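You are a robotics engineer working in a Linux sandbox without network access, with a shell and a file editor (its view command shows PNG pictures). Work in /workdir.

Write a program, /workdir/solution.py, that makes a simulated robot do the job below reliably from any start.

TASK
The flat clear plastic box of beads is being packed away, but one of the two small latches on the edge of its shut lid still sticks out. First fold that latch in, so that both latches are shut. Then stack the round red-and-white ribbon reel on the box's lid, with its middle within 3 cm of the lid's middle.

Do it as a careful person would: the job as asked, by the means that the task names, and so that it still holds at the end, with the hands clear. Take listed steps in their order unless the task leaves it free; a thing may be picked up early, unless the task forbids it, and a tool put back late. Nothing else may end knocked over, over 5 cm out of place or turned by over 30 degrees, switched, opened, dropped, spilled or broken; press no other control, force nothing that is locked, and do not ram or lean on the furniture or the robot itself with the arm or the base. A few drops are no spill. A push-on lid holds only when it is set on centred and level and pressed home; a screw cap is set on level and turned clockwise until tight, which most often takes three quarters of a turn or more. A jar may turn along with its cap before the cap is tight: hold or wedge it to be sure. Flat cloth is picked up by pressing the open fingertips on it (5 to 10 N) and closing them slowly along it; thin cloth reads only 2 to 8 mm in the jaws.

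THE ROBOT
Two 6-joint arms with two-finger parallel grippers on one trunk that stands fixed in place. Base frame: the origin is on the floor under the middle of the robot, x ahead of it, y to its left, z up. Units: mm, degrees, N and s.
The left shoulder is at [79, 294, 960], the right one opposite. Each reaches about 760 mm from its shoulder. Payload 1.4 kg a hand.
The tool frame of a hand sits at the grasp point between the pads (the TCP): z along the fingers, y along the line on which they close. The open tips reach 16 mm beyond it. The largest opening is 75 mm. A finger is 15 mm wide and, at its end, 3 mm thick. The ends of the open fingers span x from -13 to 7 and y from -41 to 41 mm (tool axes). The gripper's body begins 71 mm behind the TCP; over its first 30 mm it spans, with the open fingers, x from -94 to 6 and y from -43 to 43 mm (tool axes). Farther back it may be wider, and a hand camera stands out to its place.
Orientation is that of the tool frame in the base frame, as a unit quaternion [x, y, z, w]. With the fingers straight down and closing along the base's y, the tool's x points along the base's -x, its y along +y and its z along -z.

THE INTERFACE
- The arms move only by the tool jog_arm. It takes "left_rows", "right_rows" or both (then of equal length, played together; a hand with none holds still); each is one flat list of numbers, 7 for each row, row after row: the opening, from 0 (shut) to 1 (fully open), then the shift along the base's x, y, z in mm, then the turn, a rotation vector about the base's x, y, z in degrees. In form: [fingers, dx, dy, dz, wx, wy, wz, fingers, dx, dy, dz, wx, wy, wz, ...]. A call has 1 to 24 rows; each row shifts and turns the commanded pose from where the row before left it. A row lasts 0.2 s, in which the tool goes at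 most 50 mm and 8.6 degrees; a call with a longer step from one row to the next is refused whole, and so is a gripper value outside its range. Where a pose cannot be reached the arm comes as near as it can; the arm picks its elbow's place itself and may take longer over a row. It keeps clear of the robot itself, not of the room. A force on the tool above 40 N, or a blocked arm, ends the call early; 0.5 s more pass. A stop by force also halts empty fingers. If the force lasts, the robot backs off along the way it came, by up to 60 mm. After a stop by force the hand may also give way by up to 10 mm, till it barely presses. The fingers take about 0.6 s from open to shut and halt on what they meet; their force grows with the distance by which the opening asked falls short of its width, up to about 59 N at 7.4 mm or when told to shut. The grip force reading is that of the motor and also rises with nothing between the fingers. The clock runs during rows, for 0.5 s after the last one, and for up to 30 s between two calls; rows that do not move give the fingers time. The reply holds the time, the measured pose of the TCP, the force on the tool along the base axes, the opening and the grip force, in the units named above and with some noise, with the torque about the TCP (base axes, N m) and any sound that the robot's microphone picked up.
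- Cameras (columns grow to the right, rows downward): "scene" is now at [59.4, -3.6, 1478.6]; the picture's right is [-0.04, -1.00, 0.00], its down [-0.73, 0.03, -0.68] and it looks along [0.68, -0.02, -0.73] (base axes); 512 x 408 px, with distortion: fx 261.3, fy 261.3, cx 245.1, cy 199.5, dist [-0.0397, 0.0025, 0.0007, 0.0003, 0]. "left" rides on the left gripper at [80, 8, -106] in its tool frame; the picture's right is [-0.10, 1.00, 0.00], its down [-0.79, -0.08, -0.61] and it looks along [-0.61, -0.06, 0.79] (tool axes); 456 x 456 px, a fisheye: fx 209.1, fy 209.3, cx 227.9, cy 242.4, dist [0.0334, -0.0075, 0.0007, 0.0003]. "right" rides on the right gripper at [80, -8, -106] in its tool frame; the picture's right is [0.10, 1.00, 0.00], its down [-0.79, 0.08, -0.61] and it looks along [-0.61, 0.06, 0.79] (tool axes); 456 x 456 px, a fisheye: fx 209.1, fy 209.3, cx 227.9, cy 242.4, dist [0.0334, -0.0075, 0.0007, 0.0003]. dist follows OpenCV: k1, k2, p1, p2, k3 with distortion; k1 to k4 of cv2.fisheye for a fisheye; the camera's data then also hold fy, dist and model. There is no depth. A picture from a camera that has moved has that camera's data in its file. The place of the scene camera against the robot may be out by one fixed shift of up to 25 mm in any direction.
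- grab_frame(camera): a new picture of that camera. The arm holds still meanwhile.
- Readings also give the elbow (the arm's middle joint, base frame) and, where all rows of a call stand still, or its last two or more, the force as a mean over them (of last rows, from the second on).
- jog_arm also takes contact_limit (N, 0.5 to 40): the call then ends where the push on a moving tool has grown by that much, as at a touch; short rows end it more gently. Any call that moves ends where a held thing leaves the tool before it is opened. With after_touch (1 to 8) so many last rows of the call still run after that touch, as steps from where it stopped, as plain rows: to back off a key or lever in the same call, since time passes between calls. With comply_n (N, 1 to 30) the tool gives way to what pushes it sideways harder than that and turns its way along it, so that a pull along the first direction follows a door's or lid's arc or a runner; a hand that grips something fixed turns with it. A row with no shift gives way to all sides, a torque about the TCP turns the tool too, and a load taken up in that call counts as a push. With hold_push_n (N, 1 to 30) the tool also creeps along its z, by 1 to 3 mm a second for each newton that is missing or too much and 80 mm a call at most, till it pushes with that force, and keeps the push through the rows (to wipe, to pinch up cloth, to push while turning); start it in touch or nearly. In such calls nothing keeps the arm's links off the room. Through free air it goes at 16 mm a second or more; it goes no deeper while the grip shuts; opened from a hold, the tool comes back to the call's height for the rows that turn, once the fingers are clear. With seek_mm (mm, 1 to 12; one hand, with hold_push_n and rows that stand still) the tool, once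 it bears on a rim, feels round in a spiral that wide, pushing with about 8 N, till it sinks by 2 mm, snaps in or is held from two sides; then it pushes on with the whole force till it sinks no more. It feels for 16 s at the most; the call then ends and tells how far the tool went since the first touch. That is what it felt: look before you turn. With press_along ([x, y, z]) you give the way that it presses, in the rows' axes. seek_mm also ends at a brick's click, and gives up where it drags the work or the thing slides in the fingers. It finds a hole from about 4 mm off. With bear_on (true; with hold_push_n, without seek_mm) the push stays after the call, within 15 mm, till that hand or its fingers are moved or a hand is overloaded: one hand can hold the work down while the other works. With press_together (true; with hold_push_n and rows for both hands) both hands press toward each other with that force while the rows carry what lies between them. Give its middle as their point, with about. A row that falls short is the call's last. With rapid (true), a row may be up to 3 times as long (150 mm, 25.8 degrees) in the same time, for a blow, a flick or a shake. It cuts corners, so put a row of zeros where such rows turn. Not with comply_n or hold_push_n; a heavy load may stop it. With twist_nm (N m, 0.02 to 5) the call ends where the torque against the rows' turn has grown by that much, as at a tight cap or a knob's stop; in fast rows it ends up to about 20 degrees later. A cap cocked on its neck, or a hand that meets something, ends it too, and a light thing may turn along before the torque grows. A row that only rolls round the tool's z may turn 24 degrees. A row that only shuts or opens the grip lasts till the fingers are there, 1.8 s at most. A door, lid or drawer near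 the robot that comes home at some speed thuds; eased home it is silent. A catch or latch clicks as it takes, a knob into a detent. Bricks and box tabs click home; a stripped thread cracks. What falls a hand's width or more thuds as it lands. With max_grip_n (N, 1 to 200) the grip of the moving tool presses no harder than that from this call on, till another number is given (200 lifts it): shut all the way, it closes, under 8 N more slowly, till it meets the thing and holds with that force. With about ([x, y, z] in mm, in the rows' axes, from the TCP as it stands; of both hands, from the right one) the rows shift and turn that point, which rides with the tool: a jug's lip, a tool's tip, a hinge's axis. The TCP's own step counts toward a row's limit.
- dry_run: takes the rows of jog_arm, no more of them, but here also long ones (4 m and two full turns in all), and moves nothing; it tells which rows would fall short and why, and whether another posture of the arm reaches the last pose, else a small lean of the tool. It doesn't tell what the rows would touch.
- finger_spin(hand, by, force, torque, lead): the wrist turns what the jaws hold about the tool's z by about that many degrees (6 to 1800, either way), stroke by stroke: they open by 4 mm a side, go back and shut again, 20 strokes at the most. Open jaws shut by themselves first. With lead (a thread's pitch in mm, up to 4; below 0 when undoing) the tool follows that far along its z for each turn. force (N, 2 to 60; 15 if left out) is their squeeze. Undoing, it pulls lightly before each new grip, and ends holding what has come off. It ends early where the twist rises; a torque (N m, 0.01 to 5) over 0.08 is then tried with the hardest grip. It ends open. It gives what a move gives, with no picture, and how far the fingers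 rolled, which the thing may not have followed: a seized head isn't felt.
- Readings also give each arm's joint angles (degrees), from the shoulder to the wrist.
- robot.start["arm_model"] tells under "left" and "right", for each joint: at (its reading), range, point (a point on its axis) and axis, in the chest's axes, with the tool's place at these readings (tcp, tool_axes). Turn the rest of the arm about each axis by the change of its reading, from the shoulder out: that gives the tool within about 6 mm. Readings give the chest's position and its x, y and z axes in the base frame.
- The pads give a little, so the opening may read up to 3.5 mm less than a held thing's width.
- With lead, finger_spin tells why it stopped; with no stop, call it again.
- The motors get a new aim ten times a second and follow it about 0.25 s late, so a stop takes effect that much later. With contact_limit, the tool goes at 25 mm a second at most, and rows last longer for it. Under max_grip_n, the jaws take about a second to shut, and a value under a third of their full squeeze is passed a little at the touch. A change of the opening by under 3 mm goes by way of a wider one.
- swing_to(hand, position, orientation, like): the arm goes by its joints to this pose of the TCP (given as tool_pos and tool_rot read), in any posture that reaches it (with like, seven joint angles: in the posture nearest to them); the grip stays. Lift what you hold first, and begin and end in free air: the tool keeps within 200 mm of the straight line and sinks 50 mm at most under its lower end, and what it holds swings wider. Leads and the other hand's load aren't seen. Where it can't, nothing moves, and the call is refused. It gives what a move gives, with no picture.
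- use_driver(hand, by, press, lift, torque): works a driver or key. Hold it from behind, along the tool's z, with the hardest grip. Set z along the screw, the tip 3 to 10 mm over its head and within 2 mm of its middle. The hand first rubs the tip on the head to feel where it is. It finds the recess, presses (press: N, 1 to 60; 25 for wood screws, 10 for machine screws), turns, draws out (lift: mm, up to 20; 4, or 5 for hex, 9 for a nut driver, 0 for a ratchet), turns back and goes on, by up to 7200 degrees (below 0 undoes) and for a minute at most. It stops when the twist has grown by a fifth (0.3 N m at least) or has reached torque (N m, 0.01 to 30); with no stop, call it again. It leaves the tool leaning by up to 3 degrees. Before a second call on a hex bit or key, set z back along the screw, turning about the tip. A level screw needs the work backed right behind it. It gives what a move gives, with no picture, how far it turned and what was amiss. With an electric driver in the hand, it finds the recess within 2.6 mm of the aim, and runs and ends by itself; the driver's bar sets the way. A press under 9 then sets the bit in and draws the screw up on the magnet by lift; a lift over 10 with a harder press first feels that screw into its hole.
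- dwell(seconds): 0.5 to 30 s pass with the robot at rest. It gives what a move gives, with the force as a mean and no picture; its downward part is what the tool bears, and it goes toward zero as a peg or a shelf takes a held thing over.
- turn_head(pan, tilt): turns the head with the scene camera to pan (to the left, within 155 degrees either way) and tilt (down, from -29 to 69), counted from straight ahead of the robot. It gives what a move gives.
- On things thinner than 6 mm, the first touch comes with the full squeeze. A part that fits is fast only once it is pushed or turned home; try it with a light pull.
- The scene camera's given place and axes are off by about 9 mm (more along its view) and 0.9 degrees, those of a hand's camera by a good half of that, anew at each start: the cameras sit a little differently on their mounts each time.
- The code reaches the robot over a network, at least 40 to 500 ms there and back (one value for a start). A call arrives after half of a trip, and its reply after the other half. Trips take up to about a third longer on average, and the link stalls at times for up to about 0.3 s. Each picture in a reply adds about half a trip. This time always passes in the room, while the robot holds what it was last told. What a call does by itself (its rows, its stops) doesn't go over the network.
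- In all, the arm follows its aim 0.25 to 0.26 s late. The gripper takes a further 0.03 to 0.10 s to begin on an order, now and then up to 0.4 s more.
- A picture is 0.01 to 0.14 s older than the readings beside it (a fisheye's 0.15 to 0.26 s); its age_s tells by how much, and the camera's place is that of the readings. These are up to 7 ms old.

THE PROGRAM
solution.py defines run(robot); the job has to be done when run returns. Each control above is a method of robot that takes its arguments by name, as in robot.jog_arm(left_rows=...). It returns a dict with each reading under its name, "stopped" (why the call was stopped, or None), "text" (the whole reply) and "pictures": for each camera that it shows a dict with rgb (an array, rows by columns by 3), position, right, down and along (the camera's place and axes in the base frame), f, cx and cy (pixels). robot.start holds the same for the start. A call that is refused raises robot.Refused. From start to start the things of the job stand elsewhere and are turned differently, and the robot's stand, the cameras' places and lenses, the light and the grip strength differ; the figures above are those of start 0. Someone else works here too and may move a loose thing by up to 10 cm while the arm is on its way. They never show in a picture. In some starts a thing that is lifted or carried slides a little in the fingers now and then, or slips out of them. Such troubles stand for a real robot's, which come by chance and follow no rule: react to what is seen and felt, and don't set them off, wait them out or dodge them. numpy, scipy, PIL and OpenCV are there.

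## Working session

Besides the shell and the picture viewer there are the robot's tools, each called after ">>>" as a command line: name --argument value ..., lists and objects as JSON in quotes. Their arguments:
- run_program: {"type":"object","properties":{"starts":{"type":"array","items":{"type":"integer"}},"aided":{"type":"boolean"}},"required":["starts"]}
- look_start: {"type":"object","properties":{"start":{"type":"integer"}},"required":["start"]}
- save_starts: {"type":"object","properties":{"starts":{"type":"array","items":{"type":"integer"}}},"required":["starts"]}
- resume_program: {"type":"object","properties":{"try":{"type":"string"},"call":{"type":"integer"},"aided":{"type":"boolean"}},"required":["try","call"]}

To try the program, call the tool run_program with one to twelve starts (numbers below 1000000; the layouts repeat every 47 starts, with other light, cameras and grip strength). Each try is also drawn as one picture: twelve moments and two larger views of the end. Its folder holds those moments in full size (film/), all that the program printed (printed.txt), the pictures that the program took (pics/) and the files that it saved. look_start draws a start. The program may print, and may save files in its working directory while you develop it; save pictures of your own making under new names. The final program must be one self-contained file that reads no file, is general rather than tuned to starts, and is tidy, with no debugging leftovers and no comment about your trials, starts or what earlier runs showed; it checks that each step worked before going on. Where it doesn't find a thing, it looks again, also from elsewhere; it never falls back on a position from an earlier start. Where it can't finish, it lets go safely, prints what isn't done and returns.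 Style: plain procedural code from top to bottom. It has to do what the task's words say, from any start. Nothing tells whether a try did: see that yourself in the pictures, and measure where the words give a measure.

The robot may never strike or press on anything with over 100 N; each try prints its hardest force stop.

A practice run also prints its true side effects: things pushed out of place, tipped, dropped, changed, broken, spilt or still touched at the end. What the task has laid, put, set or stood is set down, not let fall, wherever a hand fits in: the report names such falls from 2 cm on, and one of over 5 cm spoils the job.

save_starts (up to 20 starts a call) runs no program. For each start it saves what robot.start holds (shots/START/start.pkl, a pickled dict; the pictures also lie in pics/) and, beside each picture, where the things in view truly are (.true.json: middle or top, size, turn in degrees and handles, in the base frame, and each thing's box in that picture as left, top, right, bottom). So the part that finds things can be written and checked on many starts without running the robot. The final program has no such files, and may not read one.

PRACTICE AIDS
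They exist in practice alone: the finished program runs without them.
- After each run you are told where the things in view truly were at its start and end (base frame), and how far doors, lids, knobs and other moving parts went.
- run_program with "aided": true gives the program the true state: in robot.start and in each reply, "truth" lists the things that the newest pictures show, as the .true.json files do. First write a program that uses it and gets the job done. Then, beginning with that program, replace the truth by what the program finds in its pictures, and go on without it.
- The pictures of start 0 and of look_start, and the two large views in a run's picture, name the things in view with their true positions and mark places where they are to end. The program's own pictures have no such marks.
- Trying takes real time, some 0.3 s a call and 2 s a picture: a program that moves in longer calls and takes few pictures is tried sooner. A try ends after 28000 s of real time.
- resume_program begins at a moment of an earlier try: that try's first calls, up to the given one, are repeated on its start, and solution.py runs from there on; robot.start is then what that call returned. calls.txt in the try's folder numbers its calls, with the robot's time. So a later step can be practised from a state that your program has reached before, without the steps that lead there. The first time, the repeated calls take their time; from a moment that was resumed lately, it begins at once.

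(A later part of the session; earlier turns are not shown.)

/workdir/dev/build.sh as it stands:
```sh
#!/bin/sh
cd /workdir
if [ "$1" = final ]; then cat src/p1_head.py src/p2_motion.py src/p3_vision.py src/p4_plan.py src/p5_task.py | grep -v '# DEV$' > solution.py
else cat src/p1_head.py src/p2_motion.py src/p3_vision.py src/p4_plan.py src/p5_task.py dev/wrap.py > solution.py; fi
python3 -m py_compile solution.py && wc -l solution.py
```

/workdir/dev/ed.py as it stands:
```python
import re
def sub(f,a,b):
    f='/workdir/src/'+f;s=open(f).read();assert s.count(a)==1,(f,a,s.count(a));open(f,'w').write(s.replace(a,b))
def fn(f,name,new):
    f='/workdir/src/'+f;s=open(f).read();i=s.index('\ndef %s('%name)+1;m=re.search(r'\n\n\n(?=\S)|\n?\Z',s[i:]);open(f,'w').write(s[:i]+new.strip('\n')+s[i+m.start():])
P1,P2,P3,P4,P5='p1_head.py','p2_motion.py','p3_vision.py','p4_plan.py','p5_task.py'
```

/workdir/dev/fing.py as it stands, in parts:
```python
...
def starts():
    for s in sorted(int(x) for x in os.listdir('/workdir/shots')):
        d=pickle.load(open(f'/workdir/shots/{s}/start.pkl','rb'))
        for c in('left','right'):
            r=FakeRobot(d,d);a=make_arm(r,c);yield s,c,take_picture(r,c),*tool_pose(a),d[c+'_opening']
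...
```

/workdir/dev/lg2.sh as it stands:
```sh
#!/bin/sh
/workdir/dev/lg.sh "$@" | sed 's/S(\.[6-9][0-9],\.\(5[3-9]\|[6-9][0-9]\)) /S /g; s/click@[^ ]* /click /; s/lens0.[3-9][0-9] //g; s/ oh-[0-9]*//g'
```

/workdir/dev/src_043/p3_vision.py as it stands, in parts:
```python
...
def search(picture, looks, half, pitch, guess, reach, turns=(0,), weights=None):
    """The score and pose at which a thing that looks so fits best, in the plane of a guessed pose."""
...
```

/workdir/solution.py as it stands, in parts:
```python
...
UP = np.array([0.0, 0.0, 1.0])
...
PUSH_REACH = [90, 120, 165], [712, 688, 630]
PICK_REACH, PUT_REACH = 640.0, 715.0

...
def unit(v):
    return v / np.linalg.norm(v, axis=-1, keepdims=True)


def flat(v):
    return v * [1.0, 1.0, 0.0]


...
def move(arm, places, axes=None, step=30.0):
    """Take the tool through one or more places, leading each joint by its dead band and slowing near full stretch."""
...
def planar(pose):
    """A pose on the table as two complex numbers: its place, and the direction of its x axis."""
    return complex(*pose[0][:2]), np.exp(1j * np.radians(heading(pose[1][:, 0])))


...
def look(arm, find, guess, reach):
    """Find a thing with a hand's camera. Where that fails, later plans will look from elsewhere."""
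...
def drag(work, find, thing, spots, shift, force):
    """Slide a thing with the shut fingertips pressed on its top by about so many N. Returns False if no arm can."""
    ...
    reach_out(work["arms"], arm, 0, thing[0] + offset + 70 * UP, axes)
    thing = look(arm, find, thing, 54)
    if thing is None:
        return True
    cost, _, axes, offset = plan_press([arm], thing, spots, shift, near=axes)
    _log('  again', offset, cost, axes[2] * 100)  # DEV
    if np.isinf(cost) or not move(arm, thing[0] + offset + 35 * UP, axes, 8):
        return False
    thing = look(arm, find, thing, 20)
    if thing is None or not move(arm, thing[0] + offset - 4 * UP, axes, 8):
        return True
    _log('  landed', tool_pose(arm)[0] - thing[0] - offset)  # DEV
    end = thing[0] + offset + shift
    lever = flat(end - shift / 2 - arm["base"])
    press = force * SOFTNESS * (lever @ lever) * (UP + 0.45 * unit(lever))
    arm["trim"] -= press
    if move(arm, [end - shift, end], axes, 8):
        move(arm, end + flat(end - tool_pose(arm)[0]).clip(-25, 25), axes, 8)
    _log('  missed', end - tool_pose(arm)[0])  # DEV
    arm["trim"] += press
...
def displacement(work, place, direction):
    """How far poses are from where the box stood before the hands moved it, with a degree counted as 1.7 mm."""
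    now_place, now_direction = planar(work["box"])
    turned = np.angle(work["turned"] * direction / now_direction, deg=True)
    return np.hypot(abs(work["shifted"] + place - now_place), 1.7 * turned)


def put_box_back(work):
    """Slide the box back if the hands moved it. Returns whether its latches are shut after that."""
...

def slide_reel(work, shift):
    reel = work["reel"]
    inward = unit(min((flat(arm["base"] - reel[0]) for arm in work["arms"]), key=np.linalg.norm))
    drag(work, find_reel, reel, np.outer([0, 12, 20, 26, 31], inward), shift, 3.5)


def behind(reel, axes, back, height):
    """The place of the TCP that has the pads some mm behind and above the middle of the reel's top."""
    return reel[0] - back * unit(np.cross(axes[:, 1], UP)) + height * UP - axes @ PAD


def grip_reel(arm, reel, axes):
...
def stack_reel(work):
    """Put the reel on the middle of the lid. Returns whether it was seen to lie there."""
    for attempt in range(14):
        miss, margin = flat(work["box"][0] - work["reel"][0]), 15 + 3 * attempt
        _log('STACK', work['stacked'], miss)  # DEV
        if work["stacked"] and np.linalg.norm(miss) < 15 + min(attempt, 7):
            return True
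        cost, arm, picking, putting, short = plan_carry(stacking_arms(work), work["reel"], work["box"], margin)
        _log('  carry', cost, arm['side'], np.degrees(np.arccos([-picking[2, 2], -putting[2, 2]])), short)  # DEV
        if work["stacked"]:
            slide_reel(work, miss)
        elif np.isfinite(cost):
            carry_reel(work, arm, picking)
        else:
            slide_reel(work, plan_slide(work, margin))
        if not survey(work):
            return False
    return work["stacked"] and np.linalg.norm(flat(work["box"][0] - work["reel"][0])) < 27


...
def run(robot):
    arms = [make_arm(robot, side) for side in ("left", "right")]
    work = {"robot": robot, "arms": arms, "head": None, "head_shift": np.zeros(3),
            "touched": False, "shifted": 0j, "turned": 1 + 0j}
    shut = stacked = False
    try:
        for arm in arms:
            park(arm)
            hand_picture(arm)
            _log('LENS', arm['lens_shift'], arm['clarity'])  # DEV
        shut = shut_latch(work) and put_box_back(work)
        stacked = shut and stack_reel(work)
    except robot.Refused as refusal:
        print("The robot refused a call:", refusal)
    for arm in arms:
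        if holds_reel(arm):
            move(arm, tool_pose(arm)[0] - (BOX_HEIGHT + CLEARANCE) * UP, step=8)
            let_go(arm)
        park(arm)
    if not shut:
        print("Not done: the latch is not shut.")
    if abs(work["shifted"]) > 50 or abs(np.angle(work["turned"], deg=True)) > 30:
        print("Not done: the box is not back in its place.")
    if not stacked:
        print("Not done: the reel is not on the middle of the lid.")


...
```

```bash
cd /workdir; sed 's/stack_reel>//; s/slide_reel>//' runs/045_start3028/dev.log | grep -v GRAB | grep -v "park>" | cut -c1-170 | sed -n 1,62p
```

```text
LENS [ 1.8 -0.7  4.2] 0.74344164
LENS [-1.5 -6.   3.7] 0.62769437
SURVEY reel 0.73 box 0.59 [742.   3. 766.] [736.   9. 773.] 93
5 138.7 l shut_latch>inspect_latches>view_box>reach_out>travel [575.7, 234.6, 906.0] F [-4.4, 1.6, -0.9] o 75.1 0.1 | -0.0 [729.0, -2.0, 760.0] 94.0 [713.0, -9.0, 781.0] 
6 141.9 l shut_latch>inspect_latches>view_box>reach_out>travel [631.0, 31.2, 881.0] F [3.7, -1.4, 0.1] o 75.1 0.0 | -0.0 [729.0, -2.0, 760.0] 94.0 [713.0, -9.0, 781.0] 0
  box score 0.66 share 0.89 [728.   -5.1 777.1] [ -8.  -14.1   4.1] 2
STACK True [16.5  6.1 -0. ]
  carry inf left [10. 10.] [ 0. -0. -0.]
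DRAG [16.5  6.1 -0. ] [-32.4 -10.6  13.8] 104.17832375079956 right [ 11.7  64.6 -75.4]
10 158.0 r drag>reach_out>travel [674.7, -20.2, 872.4] F [-4.8, -2.9, 0.6] o 0.0 9.8 | -0.0 [729.0, -2.0, 760.0] 94.0 [713.0, -9.0, 781.0] 0
  reel score 0.80 rest 0.01 [711.8  -3.  793.2] [-0.7  0.7] [0.3 8.2 4.2]
  again [-32.6 -10.8  13.6] 107.97460099732513 [ 10.5  65.6 -74.8]
12 162.0 r drag [676.1, -13.6, 841.7] F [-3.6, -2.3, 1.5] o 0.0 10.5 | -0.0 [729.0, -2.0, 760.0] 94.0 [743.0, -2.0, 781.0] 0
  reel score 0.33 rest 0.04 [740.1   6.1 793.7] [-0.7  0.6] [28.2  9.2  0.6]
14 167.4 r drag [695.8, -8.0, 804.1] F [-9.9, -3.3, 1.8] o 0.0 10.3 | -0.0 [729.0, -2.0, 760.0] 94.0 [744.0, -1.0, 781.0] 0
  landed [-11.7  -3.3  -3.3]
15 169.7 r drag [690.5, -10.3, 791.0] F [-3.2, -1.5, 1.9] o 0.0 10.1 | -0.0 [729.0, -2.0, 760.0] 94.0 [746.0, 0.0, 781.0] 0
16 172.3 r drag [690.3, -10.3, 790.8] F [-8.8, -3.3, 2.0] o 0.0 9.8 | -0.0 [730.0, -2.0, 760.0] 94.0 [747.0, 0.0, 781.0] 0
  missed [33.7 11.7 16.6]
17 174.2 r drag [685.7, -9.3, 825.1] F [-11.3, -5.2, -0.1] o 0.0 9.7 | -0.0 [730.0, -2.0, 760.0] 94.0 [747.0, 0.0, 781.0] 0
  reel score 0.79 rest 0.04 [744.8   8.1 794.7] [-0.8  0.6] [-11.8  -4.1   0.9]
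SURVEY reel 0.69 box 0.77 [769.  -3. 766.] [728.   -5.1 773. ] 93
STACK True [-17.3  -1.8  -0. ]
  carry inf left [10. 10.] [ 0. -0. -0.]
DRAG [-17.3  -1.8  -0. ] [-37.9 -13.7  13.1] 246.69613452683163 right [ 12.3  69.9 -70.4]
22 191.5 r drag>reach_out>travel [700.7, -36.4, 874.8] F [-11.1, -3.5, -1.2] o 0.0 10.3 | -0.0 [730.0, -2.0, 760.0] 94.0 [747.0, 0.0, 781.0] 0
23 192.9 r drag>reach_out>travel [702.9, -16.3, 874.2] F [-7.7, -2.9, 0.9] o 0.0 9.9 | -0.0 [730.0, -2.0, 760.0] 94.0 [747.0, 0.0, 781.0] 0
  reel score 0.81 rest 0.02 [745.6   6.2 793.2] [-0.9  0.8] [0.3 9.6 4.2]
  again [-38.1 -14.   13. ] 250.52170074832196 [ 10.8  71.  -69.6]
25 197.2 r drag [702.7, -8.9, 839.9] F [-8.7, -3.1, 0.6] o 0.0 10.2 | -0.0 [730.0, -2.0, 760.0] 94.0 [747.0, 0.0, 781.0] 0
  reel score 0.80 rest 0.03 [745.1   7.7 794.2] [-0.7  0.7] [-0.5  1.4  1. ]
27 201.2 r drag [704.5, -5.1, 805.9] F [-14.7, -5.9, 3.7] o 0.0 9.7 | -0.0 [730.0, -2.0, 760.0] 94.0 [750.0, 1.0, 781.0] 0
  landed [-2.5  1.2 -1.3]
28 204.2 r drag [681.4, -10.2, 791.8] F [12.7, 4.5, -4.6] o 0.0 10.7 | -0.0 [730.0, -2.0, 760.0] 94.0 [755.0, 3.0, 781.0] 0
29 206.2 r drag [687.8, -10.8, 790.2] F [-11.7, -3.9, 3.0] o 0.0 10.1 | -0.0 [730.0, -2.0, 760.0] 94.0 [755.0, 3.0, 781.0] 0
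  missed [ 1.9  2.7 17. ]
30 208.1 r drag [684.8, -12.4, 821.4] F [3.1, 0.8, -3.4] o 0.0 10.7 | -0.0 [730.0, -2.0, 760.0] 94.0 [755.0, 3.0, 781.0] 0
  reel score 0.71 rest 0.07 [752.4   8.7 794.5] [-0.8  0.7] [24.6  2.8  0.3]
SURVEY reel 0.67 box 0.77 [775.   0. 766.] [728.   -5.1 773. ] 93
STACK True [-23.1  -4.7  -0. ]
  carry inf left [10. 10.] [ 0. -0. -0.]
DRAG [-23.1  -4.7  -0. ] [-38.5 -12.   12.8] 304.84393815071155 right [  9.5  72.4 -68.3]
35 223.7 r drag>reach_out>travel [705.4, -32.8, 874.3] F [-6.2, -2.7, 1.7] o 0.0 10.2 | -0.0 [730.0, -2.0, 760.0] 94.0 [755.0, 3.0, 781.0] 0
36 225.2 r drag>reach_out>travel [706.7, -12.9, 873.9] F [-7.7, -4.1, -0.1] o 0.0 10.2 | -0.0 [730.0, -2.0, 760.0] 94.0 [755.0, 3.0, 781.0] 0
  reel score 0.79 rest 0.02 [752.2   8.9 793.7] [-0.7  0.6] [1.1 9.4 4.7]
  again [-37.8 -18.3  12.2] 409.5386375765538 [ -5.7  77.1 -63.4]
38 229.9 r drag [709.2, -9.3, 839.6] F [-9.6, -3.2, 1.6] o 0.0 10.2 | -0.0 [730.0, -2.0, 760.0] 94.0 [755.0, 3.0, 781.0] 0
  reel score 0.82 rest 0.06 [754.2   5.8 794.3] [-0.8  0.8] [ 2.1 -3.1  0.5]
40 233.8 r drag [713.2, -11.5, 805.2] F [-11.4, -3.0, 3.0] o 0.0 10.2 | -0.0 [730.0, -2.0, 760.0] 94.0 [757.0, 3.0, 781.0] 0
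  landed [-3.2  1.  -1.3]
41 237.1 r drag [683.7, -19.2, 790.1] F [12.4, 4.4, -3.3] o 0.0 10.0 | -0.0 [730.0, -2.0, 760.0] 94.0 [757.0, 4.0, 781.0] 0
42 239.0 r drag [692.3, -18.4, 788.8] F [-7.3, -2.5, 2.0] o 0.0 10.2 | -0.0 [730.0, -2.0, 760.0] 94.0 [757.0, 4.0, 781.0] 0
  missed [ 1.   1.2 17.7]
43 240.8 r drag [687.9, -19.2, 818.9] F [-8.5, -3.0, -0.8] o 0.0 10.3 | -0.0 [730.0, -2.0, 760.0] 94.0 [757.0, 4.0, 781.0] 0
  reel score 0.75 rest 0.10 [755.8   8.5 795.3] [-1.   0.9] [24.7  7.3  1. ]
SURVEY reel 0.70 box 0.76 [778.   0. 766.] [728.   -5.1 773. ] 93
STACK True [-26.   -4.7  -0. ]
  carry inf left [10. 10.] [ 0. -0. -0.]
DRAG [-26.   -4.7  -0. ] [-35.1 -19.8  12.8] 310.16929464822476 right [  9.5 -72.4 -68.3]
48 257.3 r drag>reach_out>travel [711.3, -58.4, 876.0] F [-13.1, -4.9, -0.5] o 0.0 10.3 | -0.0 [730.0, -2.0, 760.0] 94.0 [757.0, 4.0, 781.0] 0
49 258.9 r drag>reach_out>travel [711.2, -21.3, 871.8] F [-8.5, -3.7, 1.0] o 0.0 9.9 | -0.0 [730.0, -2.0, 760.0] 94.0 [757.0, 4.0, 781.0] 0
  reel score 0.79 rest 0.01 [758.2  13.6 798.3] [-2.6  0.2] [ 4.2 14.1  9.3]
```

```bash
cd /workdir; cat > dev/t9.py <<'EOF'
import glob,re,pickle,numpy as np
np.set_printoptions(precision=1,suppress=True,linewidth=200)
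R=[]
for d in sorted(glob.glob('/workdir/runs/0[34]*')):
    try: L=open(d+'/dev.log').read().split('\n')
    except Exception: continue
    if int(d.split('/')[-1][:3])<34: continue
    last=None;first=True
    for l in L:
        m=re.search(r'\| \S+ (\[.*?\]) (\S+) (\[.*?\])',l)
        if m: last=eval(m[1]),float(m[2]),eval(m[3])
        if l.startswith('STACK True') and last and last[2][2]>778:
            est=np.array([float(x) for x in re.findall(r'-?\d+\.?\d*',l)[:2]])
            y=np.radians(last[1]);lid=np.array(last[0][:2])-0.7*np.array([-np.sin(y),np.cos(y)])
            true=lid-last[2][:2];e=est-true
            R.append((*e,np.linalg.norm(e),np.linalg.norm(true),np.linalg.norm(est),e@[np.cos(y),np.sin(y)],e@[-np.sin(y),np.cos(y)],first,int(d.split('start')[1])%47,int(d.split('start')[1])));first=False
R=np.array(R);print(len(R),'mean',R[:,[0,1,5,6]].mean(0),'sd',R[:,[0,1,5,6]].std(0),'err pct',np.percentile(R[:,2],[50,90,95,100]))
F=R[R[:,7]==1];print('first true',np.percentile(F[:,3],[50,90,95,100]));print(F[F[:,3:5].max(1)>12.5])
print(R[R[:,2]>7])
EOF
python3 dev/t9.py
```

```text
75 mean [ 1.1  0.2 -0.2 -2.8] sd [2.7 2.7 1.8 2.3] err pct [3.2 5.8 6.7 9.3]
first true [ 6.4 11.7 16.4 20. ]
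[[   1.    -4.6    4.7   16.5   17.4   -1.2   -4.5    1.    13.   201. ]
 [   1.1   -1.4    1.8   20.    20.6   -1.5   -1.     1.    20.   208. ]
 [   0.6   -3.4    3.4   15.4   16.    -1.    -3.3    1.    13.  2034. ]
 [   1.1   -2.     2.3   16.5   17.1   -2.1   -1.     1.    20.  2041. ]
 [  -0.7    1.2    1.3   15.9   15.7    1.2    0.6    1.    20.  3028. ]
 [  -0.2   -0.9    1.    18.1   17.6   -0.9    0.3    1.    20.  3028. ]]
[[   8.6    2.1    8.8   11.9    9.    -4.    -7.9    1.     1.  1035. ]
 [   2.3    6.7    7.1   10.5    3.5    0.2   -7.1    1.     7.  2028. ]
 [  -7.4   -5.7    9.3    2.7   11.7    2.6   -9.     1.    43.  2064. ]]
```

```bash
cd /workdir; cat > dev/t9.py <<'EOF'
import glob,re,numpy as np
np.set_printoptions(precision=1,suppress=True,linewidth=200)
R=[];C=[]
for d in sorted(glob.glob('/workdir/runs/0[34]*')):
    try: L=open(d+'/dev.log').read().split('\n')
    except Exception: continue
    if int(d.split('/')[-1][:3])<34: continue
    wait=False
    for l in L:
        if l.startswith('  again'): wait=True;c=l.split(']')[1].split()[0];C.append((float(c),d[14:],l))
        elif wait and 'score' in l:
            v=np.array([float(x) for x in re.findall(r'-?\d+\.?\d*',re.findall(r'\[.*?\]',l)[-1])]);R.append(np.linalg.norm(v[:2]));wait=False
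        elif l.startswith('SURVEY'): wait=False
print(len(R),np.sort(R)[-12:]);[print(c) for c in sorted(C)[-22:]]
EOF
python3 dev/t9.py
```

```text
38 [ 3.9  4.   4.3  4.4  4.7  5.4  5.9  6.5  6.6  9.   9.1 29.7]
(52.78136249405369, '035_start193', '  again [-16.5  -7.3  15. ] 52.78136249405369 [  2.4  48.8 -87.2]')
(69.07112273521226, '034_start219', '  again [-17.4  -8.1  14.6] 69.07112273521226 [ -1.6 -55.  -83.5]')
(70.34557813916803, '042_start2052', '  again [-15.7  -9.3  14.9] 70.34557813916803 [ 11.9 -51.6 -84.8]')
(81.94741667200137, '035_start231', '  again [-45.2   3.2  15.2] 81.94741667200137 [  1.1 -44.4 -89.6]')
(82.0563595769779, '042_start2064', '  again [-44.1   3.6  15.4] 82.0563595769779 [  9.8  42.5 -90. ]')
(94.26210486880645, '035_start201', '  again [-27.3   6.   14. ] 94.26210486880645 [  2.7 -61.9 -78.5]')
(94.32821985743676, '041_start2034', '  again [-27.3   5.8  14. ] 94.32821985743676 [  3.5 -61.8 -78.5]')
(104.24226669353976, '034_start189', '  again [-33.2 -11.   13.3] 104.24226669353976 [ 16.3  69.3 -70.2]')
(104.27976704536314, '034_start330', '  again [-30.2 -17.9  13.1] 104.27976704536314 [ 14.7 -70.7 -69.2]')
(104.94896927153897, '034_start283', '  again [-29.9 -18.1  13.2] 104.94896927153897 [ 14.8 -69.8 -70.1]')
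(107.18345146561778, '040_start2022', '  again [-30.1 -18.1  13. ] 107.18345146561778 [ 13.8 -70.7 -69.3]')
(107.46763259362577, '034_start236', '  again [-30.1 -17.9  13.1] 107.46763259362577 [ 14.4 -70.1 -69.8]')
(107.85475824031677, '035_start208', '  again [-32.7 -10.9  13.5] 107.85475824031677 [ 10.6  66.5 -74. ]')
(107.96796916679529, '034_start377', '  again [-33.3 -10.8  13.2] 107.96796916679529 [ 15.   69.5 -70.4]')
(107.97460099732513, '045_start3028', '  again [-32.6 -10.8  13.6] 107.97460099732513 [ 10.5  65.6 -74.8]')
(109.07373768792651, '034_start1035', '  again [-30.1 -17.9  13.1] 109.07373768792651 [ 15.  -70.6 -69.3]')
(111.04725231462069, '041_start2041', '  again [-29.5 -17.2  13.8] 111.04725231462069 [ 15.1 -64.9 -74.6]')
(250.52170074832196, '045_start3028', '  again [-38.1 -14.   13. ] 250.52170074832196 [ 10.8  71.  -69.6]')
(307.1313353348872, '045_start3028', '  again [-35.  -20.3  12.6] 307.1313353348872 [ 13.2 -73.7 -66.2]')
(409.5386375765538, '045_start3028', '  again [-37.8 -18.3  12.2] 409.5386375765538 [ -5.7  77.1 -63.4]')
(410.41849885430935, '045_start3028', '  again [-39.2 -16.   11.7] 410.41849885430935 [ -2.1 -79.2 -61. ]')
(414.24814210670934, '045_start3028', '  again [-39.2 -16.1  11.7] 414.24814210670934 [ -1.8 -79.1 -61.1]')
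```

```bash
cd /workdir; cat > dev/t9.py <<'EOF'
import glob,re,numpy as np
np.set_printoptions(precision=0,suppress=True,linewidth=200)
seen=set();starts=set()
span=lambda p:min(np.hypot(p[0]-79,p[1]-s*294) for s in(-1,1))
for d in sorted(glob.glob('/workdir/runs/0*')):
    try: L=open(d+'/dev.log').read().split('\n')
    except Exception: continue
    last=None;s=int(d.split('start')[1])
    if not any('stack_reel' in l for l in L): continue
    starts.add(s)
    for l in L:
        m=re.search(r'\| \S+ (\[.*?\]) (\S+) (\[.*?\])',l)
        if not m: continue
        r=np.array(eval(m[3]));tcp=np.array(eval(re.search(r'\[.*?\]',l)[0]));o=float(re.search(r' o (\S+)',l)[1])
        if last is not None and np.linalg.norm(r-last[0])>12 and not 60<o<73 and not 60<last[2]<73 and tcp[2]>r[2]+25 and last[1][2]>r[2]+25 and s not in seen:
            seen.add(s);print(d[14:],s%47,l.split()[3][-30:],last[0],'->',r,'d %.0f span %.0f -> %.0f'%(np.linalg.norm(r-last[0]),span(last[0]),span(r)))
        last=r,tcp,o
print(len(starts))
EOF
python3 dev/t9.py
```

```text
016_start1 1 el>slide_reel>reach_out>travel [726.   4. 758.] -> [723. -63. 758.] d 67 span 709 -> 684
016_start34 34 el>carry_reel>pick_reel>travel [ 658. -268.  758.] -> [ 642. -267.  758.] d 16 span 580 -> 564
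023_start113 19 ry_reel>grip_reel>move_exactly [ 562. -102.  758.] -> [ 504. -108.  758.] d 58 span 520 -> 464
023_start114 20 stack_reel>slide_reel>drag [ 696. -204.  758.] -> [ 683. -194.  758.] d 16 span 624 -> 612
023_start115 21 stack_reel>slide_reel>drag [ 702. -118.  758.] -> [ 702. -100.  758.] d 18 span 647 -> 653
023_start128 34 stack_reel>slide_reel>drag [ 658. -268.  758.] -> [ 573. -275.  758.] d 85 span 580 -> 494
023_start140 46 stack_reel>slide_reel>drag [ 706. -174.  758.] -> [ 613. -117.  758.] d 109 span 638 -> 563
024_start161 20 stack_reel>slide_reel>drag [ 696. -204.  758.] -> [ 685. -191.  758.] d 17 span 624 -> 615
024_start170 29 stack_reel>slide_reel>drag [ 718. -129.  758.] -> [ 686. -152.  758.] d 39 span 660 -> 623
024_start173 32 stack_reel>slide_reel>drag [610. -97. 758.] -> [571. -71. 758.] d 47 span 566 -> 540
024_start187 46 stack_reel>slide_reel>drag [ 706. -174.  758.] -> [633. -94. 758.] d 108 span 638 -> 589
025_start150 9 stack_reel>slide_reel>drag [591. -95. 758.] -> [549. -70. 758.] d 49 span 549 -> 521
025_start185 44 stack_reel>slide_reel>drag [ 689. -201.  758.] -> [ 554. -165.  758.] d 140 span 617 -> 492
026_start144 3 ry_reel>grip_reel>move_exactly [ 571. -242.  758.] -> [ 651. -273.  758.] d 86 span 495 -> 572
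026_start151 10 ry_reel>grip_reel>move_exactly [599. -42. 758.] -> [539. -49. 758.] d 60 span 578 -> 521
026_start158 17 stack_reel>carry_reel>travel [500. -94. 758.] -> [ 516. -181.  758.] d 88 span 466 -> 451
026_start165 24 stack_reel>slide_reel>drag [693. -94. 758.] -> [ 643. -118.  758.] d 55 span 646 -> 591
028_start159 18 stack_reel>carry_reel>travel [596. -32. 774.] -> [525. -91. 758.] d 94 span 580 -> 490
028_start177 36 stack_reel>carry_reel>travel [636. -92. 773.] -> [ 596. -162.  758.] d 82 span 592 -> 534
028_start181 40 stack_reel>carry_reel>let_go [594.   1. 781.] -> [578.  -7. 771.] d 20 span 593 -> 576
028_start182 41 reel>view_box>reach_out>travel [439. 113. 775.] -> [437.  79. 758.] d 38 span 403 -> 418
029_start153 12 stack_reel>slide_reel>drag [523. -53. 773.] -> [531. -67. 758.] d 22 span 505 -> 506
034_start1035 1 stack_reel>slide_reel>drag [732.   7. 758.] -> [624. -23. 758.] d 112 span 713 -> 609
034_start189 1 stack_reel>slide_reel>drag [726.   4. 758.] -> [653. -37. 758.] d 84 span 709 -> 629
034_start217 29 stack_reel>slide_reel>drag [ 723. -195.  758.] -> [ 676. -171.  758.] d 53 span 652 -> 610
034_start236 1 stack_reel>slide_reel>drag [730.   6. 758.] -> [619.   5. 758.] d 111 span 712 -> 612
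034_start283 1 stack_reel>slide_reel>drag [728.   4. 758.] -> [621. -28. 758.] d 112 span 711 -> 604
034_start330 1 stack_reel>slide_reel>drag [728.   5. 758.] -> [618. -25. 758.] d 114 span 710 -> 602
034_start377 1 stack_reel>slide_reel>drag [733.   7. 758.] -> [625. -23. 758.] d 112 span 714 -> 610
035_start195 7 ry_reel>grip_reel>move_exactly [ 497. -203.  758.] -> [ 560. -225.  758.] d 67 span 428 -> 486
035_start208 20 stack_reel>slide_reel>drag [713.  -8. 781.] -> [731.   0. 781.] d 20 span 696 -> 715
035_start222 34 stack_reel>slide_reel>drag [ 658. -268.  758.] -> [ 524. -233.  758.] d 138 span 580 -> 449
039_start425 2 ry_reel>grip_reel>move_exactly [ 480. -111.  758.] -> [559. -75. 758.] d 87 span 441 -> 528
040_start2022 1 stack_reel>slide_reel>drag [732.   7. 758.] -> [622.   7. 758.] d 110 span 713 -> 614
040_start2030 9 stack_reel>slide_reel>drag [591. -95. 758.] -> [ 586. -192.  758.] d 97 span 549 -> 517
040_start2032 11 ry_reel>grip_reel>move_exactly [ 479. -106.  758.] -> [391. -92. 758.] d 89 span 442 -> 372
041_start2033 12 ry_reel>grip_reel>move_exactly [ 507. -287.  758.] -> [ 520. -235.  758.] d 54 span 428 -> 445
041_start2037 16 stack_reel>carry_reel>travel [ 491. -138.  758.] -> [ 487. -122.  758.] d 16 span 441 -> 443
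041_start2040 19 ry_reel>grip_reel>move_exactly [ 562. -102.  758.] -> [ 564. -157.  758.] d 55 span 520 -> 504
041_start2041 20 stack_reel>slide_reel>drag [713.  -7. 781.] -> [729.  -1. 781.] d 17 span 696 -> 713
041_start2045 24 ide_reel>drag>reach_out>travel [693. -94. 758.] -> [ 629. -112.  758.] d 66 span 646 -> 579
042_start2042 21 stack_reel>slide_reel>drag [ 702. -118.  758.] -> [663. -61. 758.] d 69 span 647 -> 629
042_start2052 31 stack_reel>slide_reel>drag [687. -22. 758.] -> [649. -92. 758.] d 80 span 666 -> 605
042_start2053 32 stack_reel>slide_reel>drag [609. -97. 758.] -> [572. -72. 758.] d 45 span 565 -> 541
042_start2055 34 stack_reel>slide_reel>drag [ 658. -268.  758.] -> [ 660. -206.  758.] d 62 span 580 -> 588
042_start2067 46 stack_reel>slide_reel>drag [ 706. -174.  758.] -> [630. -97. 758.] d 108 span 638 -> 585
045_start3028 20 stack_reel>slide_reel>drag [713.  -9. 781.] -> [743.  -2. 781.] d 31 span 695 -> 725
112
```

```bash
cd /workdir/dev; cat > e9.py <<'EOF'
from ed import *
sub(P1,'PICK_REACH, PUT_REACH = 640.0, 715.0','PICK_REACH, PUT_REACH, DRAG_REACH = 640.0, 715.0, 728.0')
sub(P5,'''    thing = look(arm, find, thing, 20)
    if thing is None or not move(arm, thing[0] + offset - 4 * UP, axes, 8):
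        return True
''','''    planned, thing = thing[0], look(arm, find, thing, 20)
    if thing is None or np.linalg.norm(flat(thing[0] - planned)) > 20:
        return True
    if not move(arm, thing[0] + offset - 4 * UP, axes, 8):
        return True
''')
fn(P5,'slide_reel','''
def slide_reel(work, shift):
    """Drag the reel by a shift. Where it lies out of reach on the lid, draw the box nearer instead."""
    to_arm = min((flat(arm["base"] - work["reel"][0]) for arm in work["arms"]), key=np.linalg.norm)
    inward = unit(to_arm)
    if work["stacked"] and np.linalg.norm(to_arm) > DRAG_REACH:
        work["touched"] = True
        drag(work, find_box, work["box"], [50 * inward], 35 * inward, 10)
    else:
        drag(work, find_reel, work["reel"], np.outer([0, 12, 20, 26, 31], inward), shift, 3.5)
''')
sub(P5,'np.linalg.norm(miss) < 15 + min(attempt, 7)','np.linalg.norm(miss) < 21 + attempt / 4')
sub(P5,'''        stacked = shut and stack_reel(work)
''','''        stacked = shut and stack_reel(work)
        if stacked and displacement(work, *planar(work["box"])) > 40:
            shut = put_box_back(work)
            stacked = stack_reel(work)
''')
EOF
python3 e9.py; cd ..; dev/build.sh; sed -i 's/planar(work\["box"\])) > 40/planar(work["box"])) > 25/' solution.py; cat >> solution.py <<'EOF'

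_shut = shut_latch
def shut_latch(work):
    work["arms"][0]["clicks"] = 1
    return _shut(work)
EOF
```

```text
1121 solution.py
```

>>> resume_program --try "043_start3028" --call 91 --aided true

```text
start 3028: the program ran to its end; ended at 255 s after 9 calls; force stops 0; side effects: none; picture: runs/046_start3028/film.png
truly, at the start (base frame, mm): ribbon reel middle [696.0, -204.0, 758.0], turned -99.0 degrees; bead box middle [728.0, -2.0, 760.0], turned 93.0 degrees
truly, at the end (base frame, mm): left bead box latch middle [666.0, -57.0, 767.0], turned to -0.0 degrees (shut 0.0, open 70.0); ribbon reel middle [749.0, 3.0, 781.0], turned -82.0 degrees; bead box middle [729.0, -2.0, 760.0], turned 94.0 degrees; winder crank middle [604.0, 695.0, 802.0], turned to 0.0 degrees (shut 0.0, open 360.0)
truly, parts that move: left bead box latch turns from 0 (shut) to 70 (open) degrees: -0 at the start, -0 to -0 on the way, -0 at the end; winder crank turns from 0 (shut) to 360 (open) degrees: 0 at the start, 0 to 0 on the way, 0 at the end; bead box lid turns from 0 (shut) to 184 (open) degrees: -0 at the start, -0 to -0 on the way, -0 at the end; right bead box latch turns from 0 (shut) to 70 (open) degrees: -0 at the start, -0 to -0 on the way, -0 at the end; felt flower turns from 0 (shut) to 55 (open) degrees: 0.2 at the start, 0.2 to 0.2 on the way, 0.2 at the end; felt flower turns from 0 (shut) to 55 (open) degrees: 0.2 at the start, 0.2 to 0.2 on the way, 0.2 at the end; felt flower turns from 0 (shut) to 55 (open) degrees: 0 at the start, 0 to 0 on the way, 0 at the end; winder spool turns from 0 (shut) to 360 (open) degrees: 0 at the start, 0 to 0 on the way, 0 at the end
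```

```bash
cd /workdir; tail -3 runs/046_start3028/dev.log | cut -c1-150; sed -i 's|< 21 + attempt / 4|< 12 + attempt / 4|' solution.py; grep -n "attempt / 4" solution.py
```

```text
STACK True [-18.3  -5.5  -0. ]
8 251.5 l park>travel [444.1, 365.8, 934.1] F [0.8, -0.5, -0.7] o 75.1 0.0 | -0.0 [729.0, -2.0, 760.0] 94.0 [749.0, 3.0, 781.0] 0
9 255.0 l park>travel [299.5, 411.0, 962.7] F [2.6, 0.3, 2.1] o 75.1 0.1 | -0.0 [729.0, -2.0, 760.0] 94.0 [749.0, 3.0, 781.0] 0
1038:        if work["stacked"] and np.linalg.norm(miss) < 12 + attempt / 4:
```

>>> resume_program --try "043_start3028" --call 91 --aided true

```text
start 3028: the program ran to its end; ended at 1180 s after 381 calls; force stops 13, the hardest at 40 N; side effects: none; picture: runs/047_start3028/film.png
truly, at the start (base frame, mm): ribbon reel middle [696.0, -204.0, 758.0], turned -99.0 degrees; bead box middle [728.0, -2.0, 760.0], turned 93.0 degrees
truly, at the end (base frame, mm): left bead box latch middle [690.0, -50.0, 767.0], turned to -0.0 degrees (shut 0.0, open 70.0); ribbon reel middle [781.0, 1.0, 781.0], turned -88.0 degrees; bead box middle [758.0, -2.0, 760.0], turned 88.0 degrees; winder crank middle [604.0, 695.0, 802.0], turned to 0.0 degrees (shut 0.0, open 360.0)
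truly, parts that move: left bead box latch turns from 0 (shut) to 70 (open) degrees: -0 at the start, -0 to -0 on the way, -0 at the end; winder crank turns from 0 (shut) to 360 (open) degrees: 0 at the start, 0 to 0 on the way, 0 at the end; right bead box latch turns from 0 (shut) to 70 (open) degrees: -0 at the start, -0 to -0 on the way, -0 at the end; bead box lid turns from 0 (shut) to 184 (open) degrees: -0 at the start, -0 to -0 on the way, -0 at the end; felt flower turns from 0 (shut) to 55 (open) degrees: 0.2 at the start, 0.2 to 0.2 on the way, 0.2 at the end; felt flower turns from 0 (shut) to 55 (open) degrees: 0 at the start, 0 to 0 on the way, 0 at the end; felt flower turns from 0 (shut) to 55 (open) degrees: 0.2 at the start, 0.2 to 0.2 on the way, 0.2 at the end; crackle bead turns from 0 (shut) to 55 (open) degrees: -0 at the start, -0 to -0 on the way, -0 at the end
```

```bash
cd /workdir; sed 's/stack_reel>//; s/slide_reel>//' runs/047_start3028/dev.log | grep -v GRAB | grep -v "park>" | cut -c1-230 | sed -n 8,48p; dev/lg2.sh runs/047_* | cut -c1-1500
```

```text
STACK True [-18.3  -5.5  -0. ]
  carry inf left [10. 10.] [ 0. -0. -0.]
DRAG [-32.1  14.    0. ] [-53.3  22.2  14.2] 147.7955879684946 left [  1.1 -59.1 -80.7]
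8 252.0 l drag>reach_out>travel [628.3, 24.8, 861.2] F [-12.0, 5.5, -0.4] o 0.0 34.9 | -0.0 [729.0, -2.0, 760.0] 94.0 [749.0, 3.0, 781.0] 0
9 254.4 l drag>reach_out>travel [670.4, 20.5, 857.0] F [-11.1, 4.3, -0.2] o 0.0 35.1 | -0.0 [729.0, -2.0, 760.0] 94.0 [749.0, 3.0, 781.0] 0
  box score 0.61 share 0.96 [733.5  -3.3 779.3] [5.6 1.8 6.3] 3
  again [-53.5  21.6  14.1] 147.75478739377527 [  4.7 -60.2 -79.7]
11 258.3 l drag [676.7, 18.9, 819.6] F [4.9, -2.7, 0.1] o 0.0 34.9 | -0.0 [729.0, -2.0, 760.0] 94.0 [749.0, 3.0, 781.0] 0
  box score 0.56 share 0.90 [733.5  -1.9 780.5] [0.  1.5 1.1] 1
13 262.2 l drag [677.4, 19.2, 791.5] F [-6.5, 2.2, 1.9] o 0.0 34.0 | -0.0 [729.0, -2.0, 760.0] 94.0 [750.0, 2.0, 781.0] 0
  landed [-2.6 -0.6 -3.1]
14 265.5 l drag [655.0, 29.8, 786.9] F [6.7, -3.3, 1.4] o 0.0 35.4 | -0.0 [733.0, -4.0, 760.0] 93.0 [754.0, 1.0, 781.0] 0
15 266.9 l drag [649.4, 33.9, 786.6] F [2.6, -2.3, 2.3] o 0.0 34.5 | -0.0 [727.0, -1.0, 760.0] 92.0 [748.0, 3.0, 781.0] 0
  missed [-1.5 -0.1  8. ]
16 269.2 l drag [648.5, 35.6, 822.3] F [-7.8, 3.5, -1.5] o 0.0 35.0 | -0.0 [726.0, -1.0, 760.0] 92.0 [747.0, 4.0, 781.0] 0
  box score 0.60 share 0.96 [731.3   0.  779.9] [ 29.9 -12.1  -0.5] 1
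SURVEY reel 0.68 box 0.66 [769.   0. 766.] [724.  -3. 773.] 93
STACK True [-21.3  -2.5  -0. ]
  carry inf left [10. 10.] [ 0. -0. -0.]
DRAG [-32.1 -14.    0. ] [-52.7 -23.2  14.3] 144.49322958078818 right [  0.9  57.8 -81.6]
21 284.3 r drag>reach_out>travel [665.7, -32.9, 859.1] F [-0.8, -0.9, 1.1] o 0.0 10.1 | -0.0 [726.0, -1.0, 760.0] 92.0 [747.0, 4.0, 781.0] 0
22 285.6 r drag>reach_out>travel [667.6, -22.4, 856.6] F [-6.6, -3.0, -0.3] o 0.0 10.1 | -0.0 [726.0, -1.0, 760.0] 92.0 [747.0, 4.0, 781.0] 0
  box score 0.62 share 0.96 [730.2   8.3 782.9] [ 6.2 11.3  9.9] 2
  again [-53.2 -20.5  14.5] 148.73214611152713 [ 13.7  57.3 -80.8]
24 289.5 r drag [674.5, -9.8, 829.2] F [-10.7, -5.4, 1.0] o 0.0 10.1 | -0.0 [726.0, -1.0, 760.0] 92.0 [747.0, 4.0, 781.0] 0
  box score 0.63 share 0.90 [729.4   8.5 783.7] [-0.8  0.1  0.8] 0
26 293.5 r drag [673.2, -10.3, 792.0] F [-9.1, -3.6, 1.9] o 0.0 10.3 | -0.0 [726.0, -1.0, 760.0] 92.0 [747.0, 4.0, 781.0] 0
  landed [-2.9  1.7 -6.2]
27 296.8 r drag [638.3, -26.1, 767.4] F [5.5, 2.9, -1.8] o 0.0 10.6 | -0.0 [729.0, 1.0, 760.0] 92.0 [750.0, 5.0, 781.0] 0
28 298.6 r drag [638.6, -26.8, 766.6] F [-6.2, -2.0, 4.3] o 0.0 9.8 | -0.0 [729.0, 1.0, 760.0] 92.0 [750.0, 5.0, 781.0] 0
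  missed [ 5.4  0.8 31.6]
29 300.8 r drag [634.9, -24.8, 797.9] F [4.0, 0.9, -3.2] o 0.0 10.3 | -0.0 [729.0, 1.0, 760.0] 92.0 [750.0, 5.0, 781.0] 0
  box score 0.62 share 0.96 [732.3  11.6 785.3] [35.  17.2  1.6] 0
SURVEY reel 0.66 box 0.66 [772.   3. 766.] [727.  -0. 773.] 90
STACK True [-21.2  -2.4  -0. ]
  carry inf left [10. 10.] [ 0. -0. -0.]
DRAG [-32.1  13.9   0. ] [-53.1  21.4  14.4] 146.5364514714517 left [  7.9 -57.3 -81.6]
34 316.6 l drag>reach_out>travel [671.4, 30.7, 859.0] F [-12.2, 6.0, -0.6] o 0.0 34.3 | -0.0 [729.0, 1.0, 760.0] 92.0 [750.0, 5.0, 781.0] 0
35 317.8 l drag>reach_out>travel [671.2, 21.8, 856.1] F [-6.7, 4.1, 0.3] o 0.0 35.2 | -0.0 [729.0, 1.0, 760.0] 92.0 [750.0, 5.0, 781.0] 0
  box score 0.60 share 1.00 [732.2  -2.7 780. ] [ 5.2 -2.7  7. ] 4
  again [-53.6  21.5  14.1] 147.26913561413517 [  4.5 -60.1 -79.8]
047_start3028 lens-1.00 S L[6.5 5.5] ON(-18,-6) DRAG(-32,14) land(-3,-1) S ON(-21,-2) DRAG(-32,-14) land(-3,2) S ON(-21,-2) DRAG(-32,14) land(-2,-0) <41 stopped in row 3 (left hand):the force on the tool passed its limit at 40 N (the readings > S ON(-21,-2) DRAG(-32,-14) land(-1,2) S ON(-18,-2) DRAG(-32,14) land(-3,-1) S ON(-20,-3) DRAG(-32,-14) land(1,2) <80 stopped in row 3 (right hand):the force on the tool passed its limit at 40 N (the readings> S ON(-20,-2) DRAG(-32,-14) land(-2,0) S ON(-17,-2) DRAG(-32,-14) land(-0,1) b.56,0.88 S ON(-20,-2) DRAG(-32,-14) land(-1,2) S ON(-20,-2) DRAG(-32,13) land(-2,-1) <134 stopped in row 3 (left hand):the force on the tool passed its limit at 40 N (the readings > S ON(-23,-2) DRAG(-32,-13) land(3,2) <147 stopped in row 2 (right hand):the force on the tool passed its limit at 40 N (the readings> b.59,0.88 S ON(-20,-2) DRAG(-32,-13) land(-2,-4) S ON(-20,-2) DRAG(-32,-13) land(-2,-3) S ON(-20,-3) DRAG(-32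,-14) land(-0,-3) <187 stopped in row 3 (right hand):the force on the tool passed its limit at 40 N (the readings> S D(29+2j) -3 ON(-20,0) DRAG(-32,-13) land(-3,0) <200 stopped in row 3 (right hand):the force on the tool passed its limit at 40 N (the readings> S ON(-23,0) DRAG(-32,-13) land(-2,-2) <214 stopped in row 2 (right hand):the force on the tool passed its limit at 40 N (the readings> S ON(-20,-2) DRAG(-32,-13) land(-1,-1) S ON(-20,-2) DRAG(-32,-14) land(0,-1) S ON(-20,0) DRAG(-32,-13) land(1,-1) S ON(-20,-2) DRAG(-32,-13) land(2,
```

```bash
cd /workdir/dev; cp src_043/* ../src/; cat > e9.py <<'EOF'
from ed import *
sub(P1,'PICK_REACH, PUT_REACH = 640.0, 715.0','PICK_REACH, PUT_REACH, DRAG_REACH = 640.0, 715.0, 740.0')
sub(P5,'''    thing = look(arm, find, thing, 20)
    if thing is None or not move(arm, thing[0] + offset - 4 * UP, axes, 8):
        return True
''','''    planned, thing = thing[0], look(arm, find, thing, 20)
    if thing is None or np.linalg.norm(flat(thing[0] - planned)) > 20:
        return True
    if not move(arm, thing[0] + offset - 4 * UP, axes, 8):
        return True
''')
fn(P5,'slide_reel','''
def reel_to_arm(work):
    """The way over the table from the reel to the base of the nearer arm."""
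    return min((flat(arm["base"] - work["reel"][0]) for arm in work["arms"]), key=np.linalg.norm)


def slide_reel(work, shift):
    drag(work, find_reel, work["reel"], np.outer([0, 12, 20, 26, 31], unit(reel_to_arm(work))), shift, 3.5)
''')
sub(P5,'''        if work["stacked"] and np.linalg.norm(miss) < 15 + min(attempt, 7):
            return True
''','''        if work["stacked"] and (np.linalg.norm(miss) < 21 or np.linalg.norm(reel_to_arm(work)) > DRAG_REACH):
            break
''')
EOF
python3 e9.py; cd ..; dev/build.sh final; rm -rf dev/src_048; cp -r src dev/src_048; diff dev/final_043.py solution.py; awk 'length>120' solution.py
```

```text
1055 solution.py
36c36
< PICK_REACH, PUT_REACH = 640.0, 715.0
---
> PICK_REACH, PUT_REACH, DRAG_REACH = 640.0, 715.0, 740.0
851,852c851,854
<     thing = look(arm, find, thing, 20)
<     if thing is None or not move(arm, thing[0] + offset - 4 * UP, axes, 8):
---
>     planned, thing = thing[0], look(arm, find, thing, 20)
>     if thing is None or np.linalg.norm(flat(thing[0] - planned)) > 20:
>         return True
>     if not move(arm, thing[0] + offset - 4 * UP, axes, 8):
943a946,950
> def reel_to_arm(work):
>     """The way over the table from the reel to the base of the nearer arm."""
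>     return min((flat(arm["base"] - work["reel"][0]) for arm in work["arms"]), key=np.linalg.norm)
> 
> 
945,947c952
<     reel = work["reel"]
<     inward = unit(min((flat(arm["base"] - reel[0]) for arm in work["arms"]), key=np.linalg.norm))
<     drag(work, find_reel, reel, np.outer([0, 12, 20, 26, 31], inward), shift, 3.5)
---
>     drag(work, find_reel, work["reel"], np.outer([0, 12, 20, 26, 31], unit(reel_to_arm(work))), shift, 3.5)
1011,1012c1016,1017
<         if work["stacked"] and np.linalg.norm(miss) < 15 + min(attempt, 7):
<             return True
---
>         if work["stacked"] and (np.linalg.norm(miss) < 21 or np.linalg.norm(reel_to_arm(work)) > DRAG_REACH):
>             break
```

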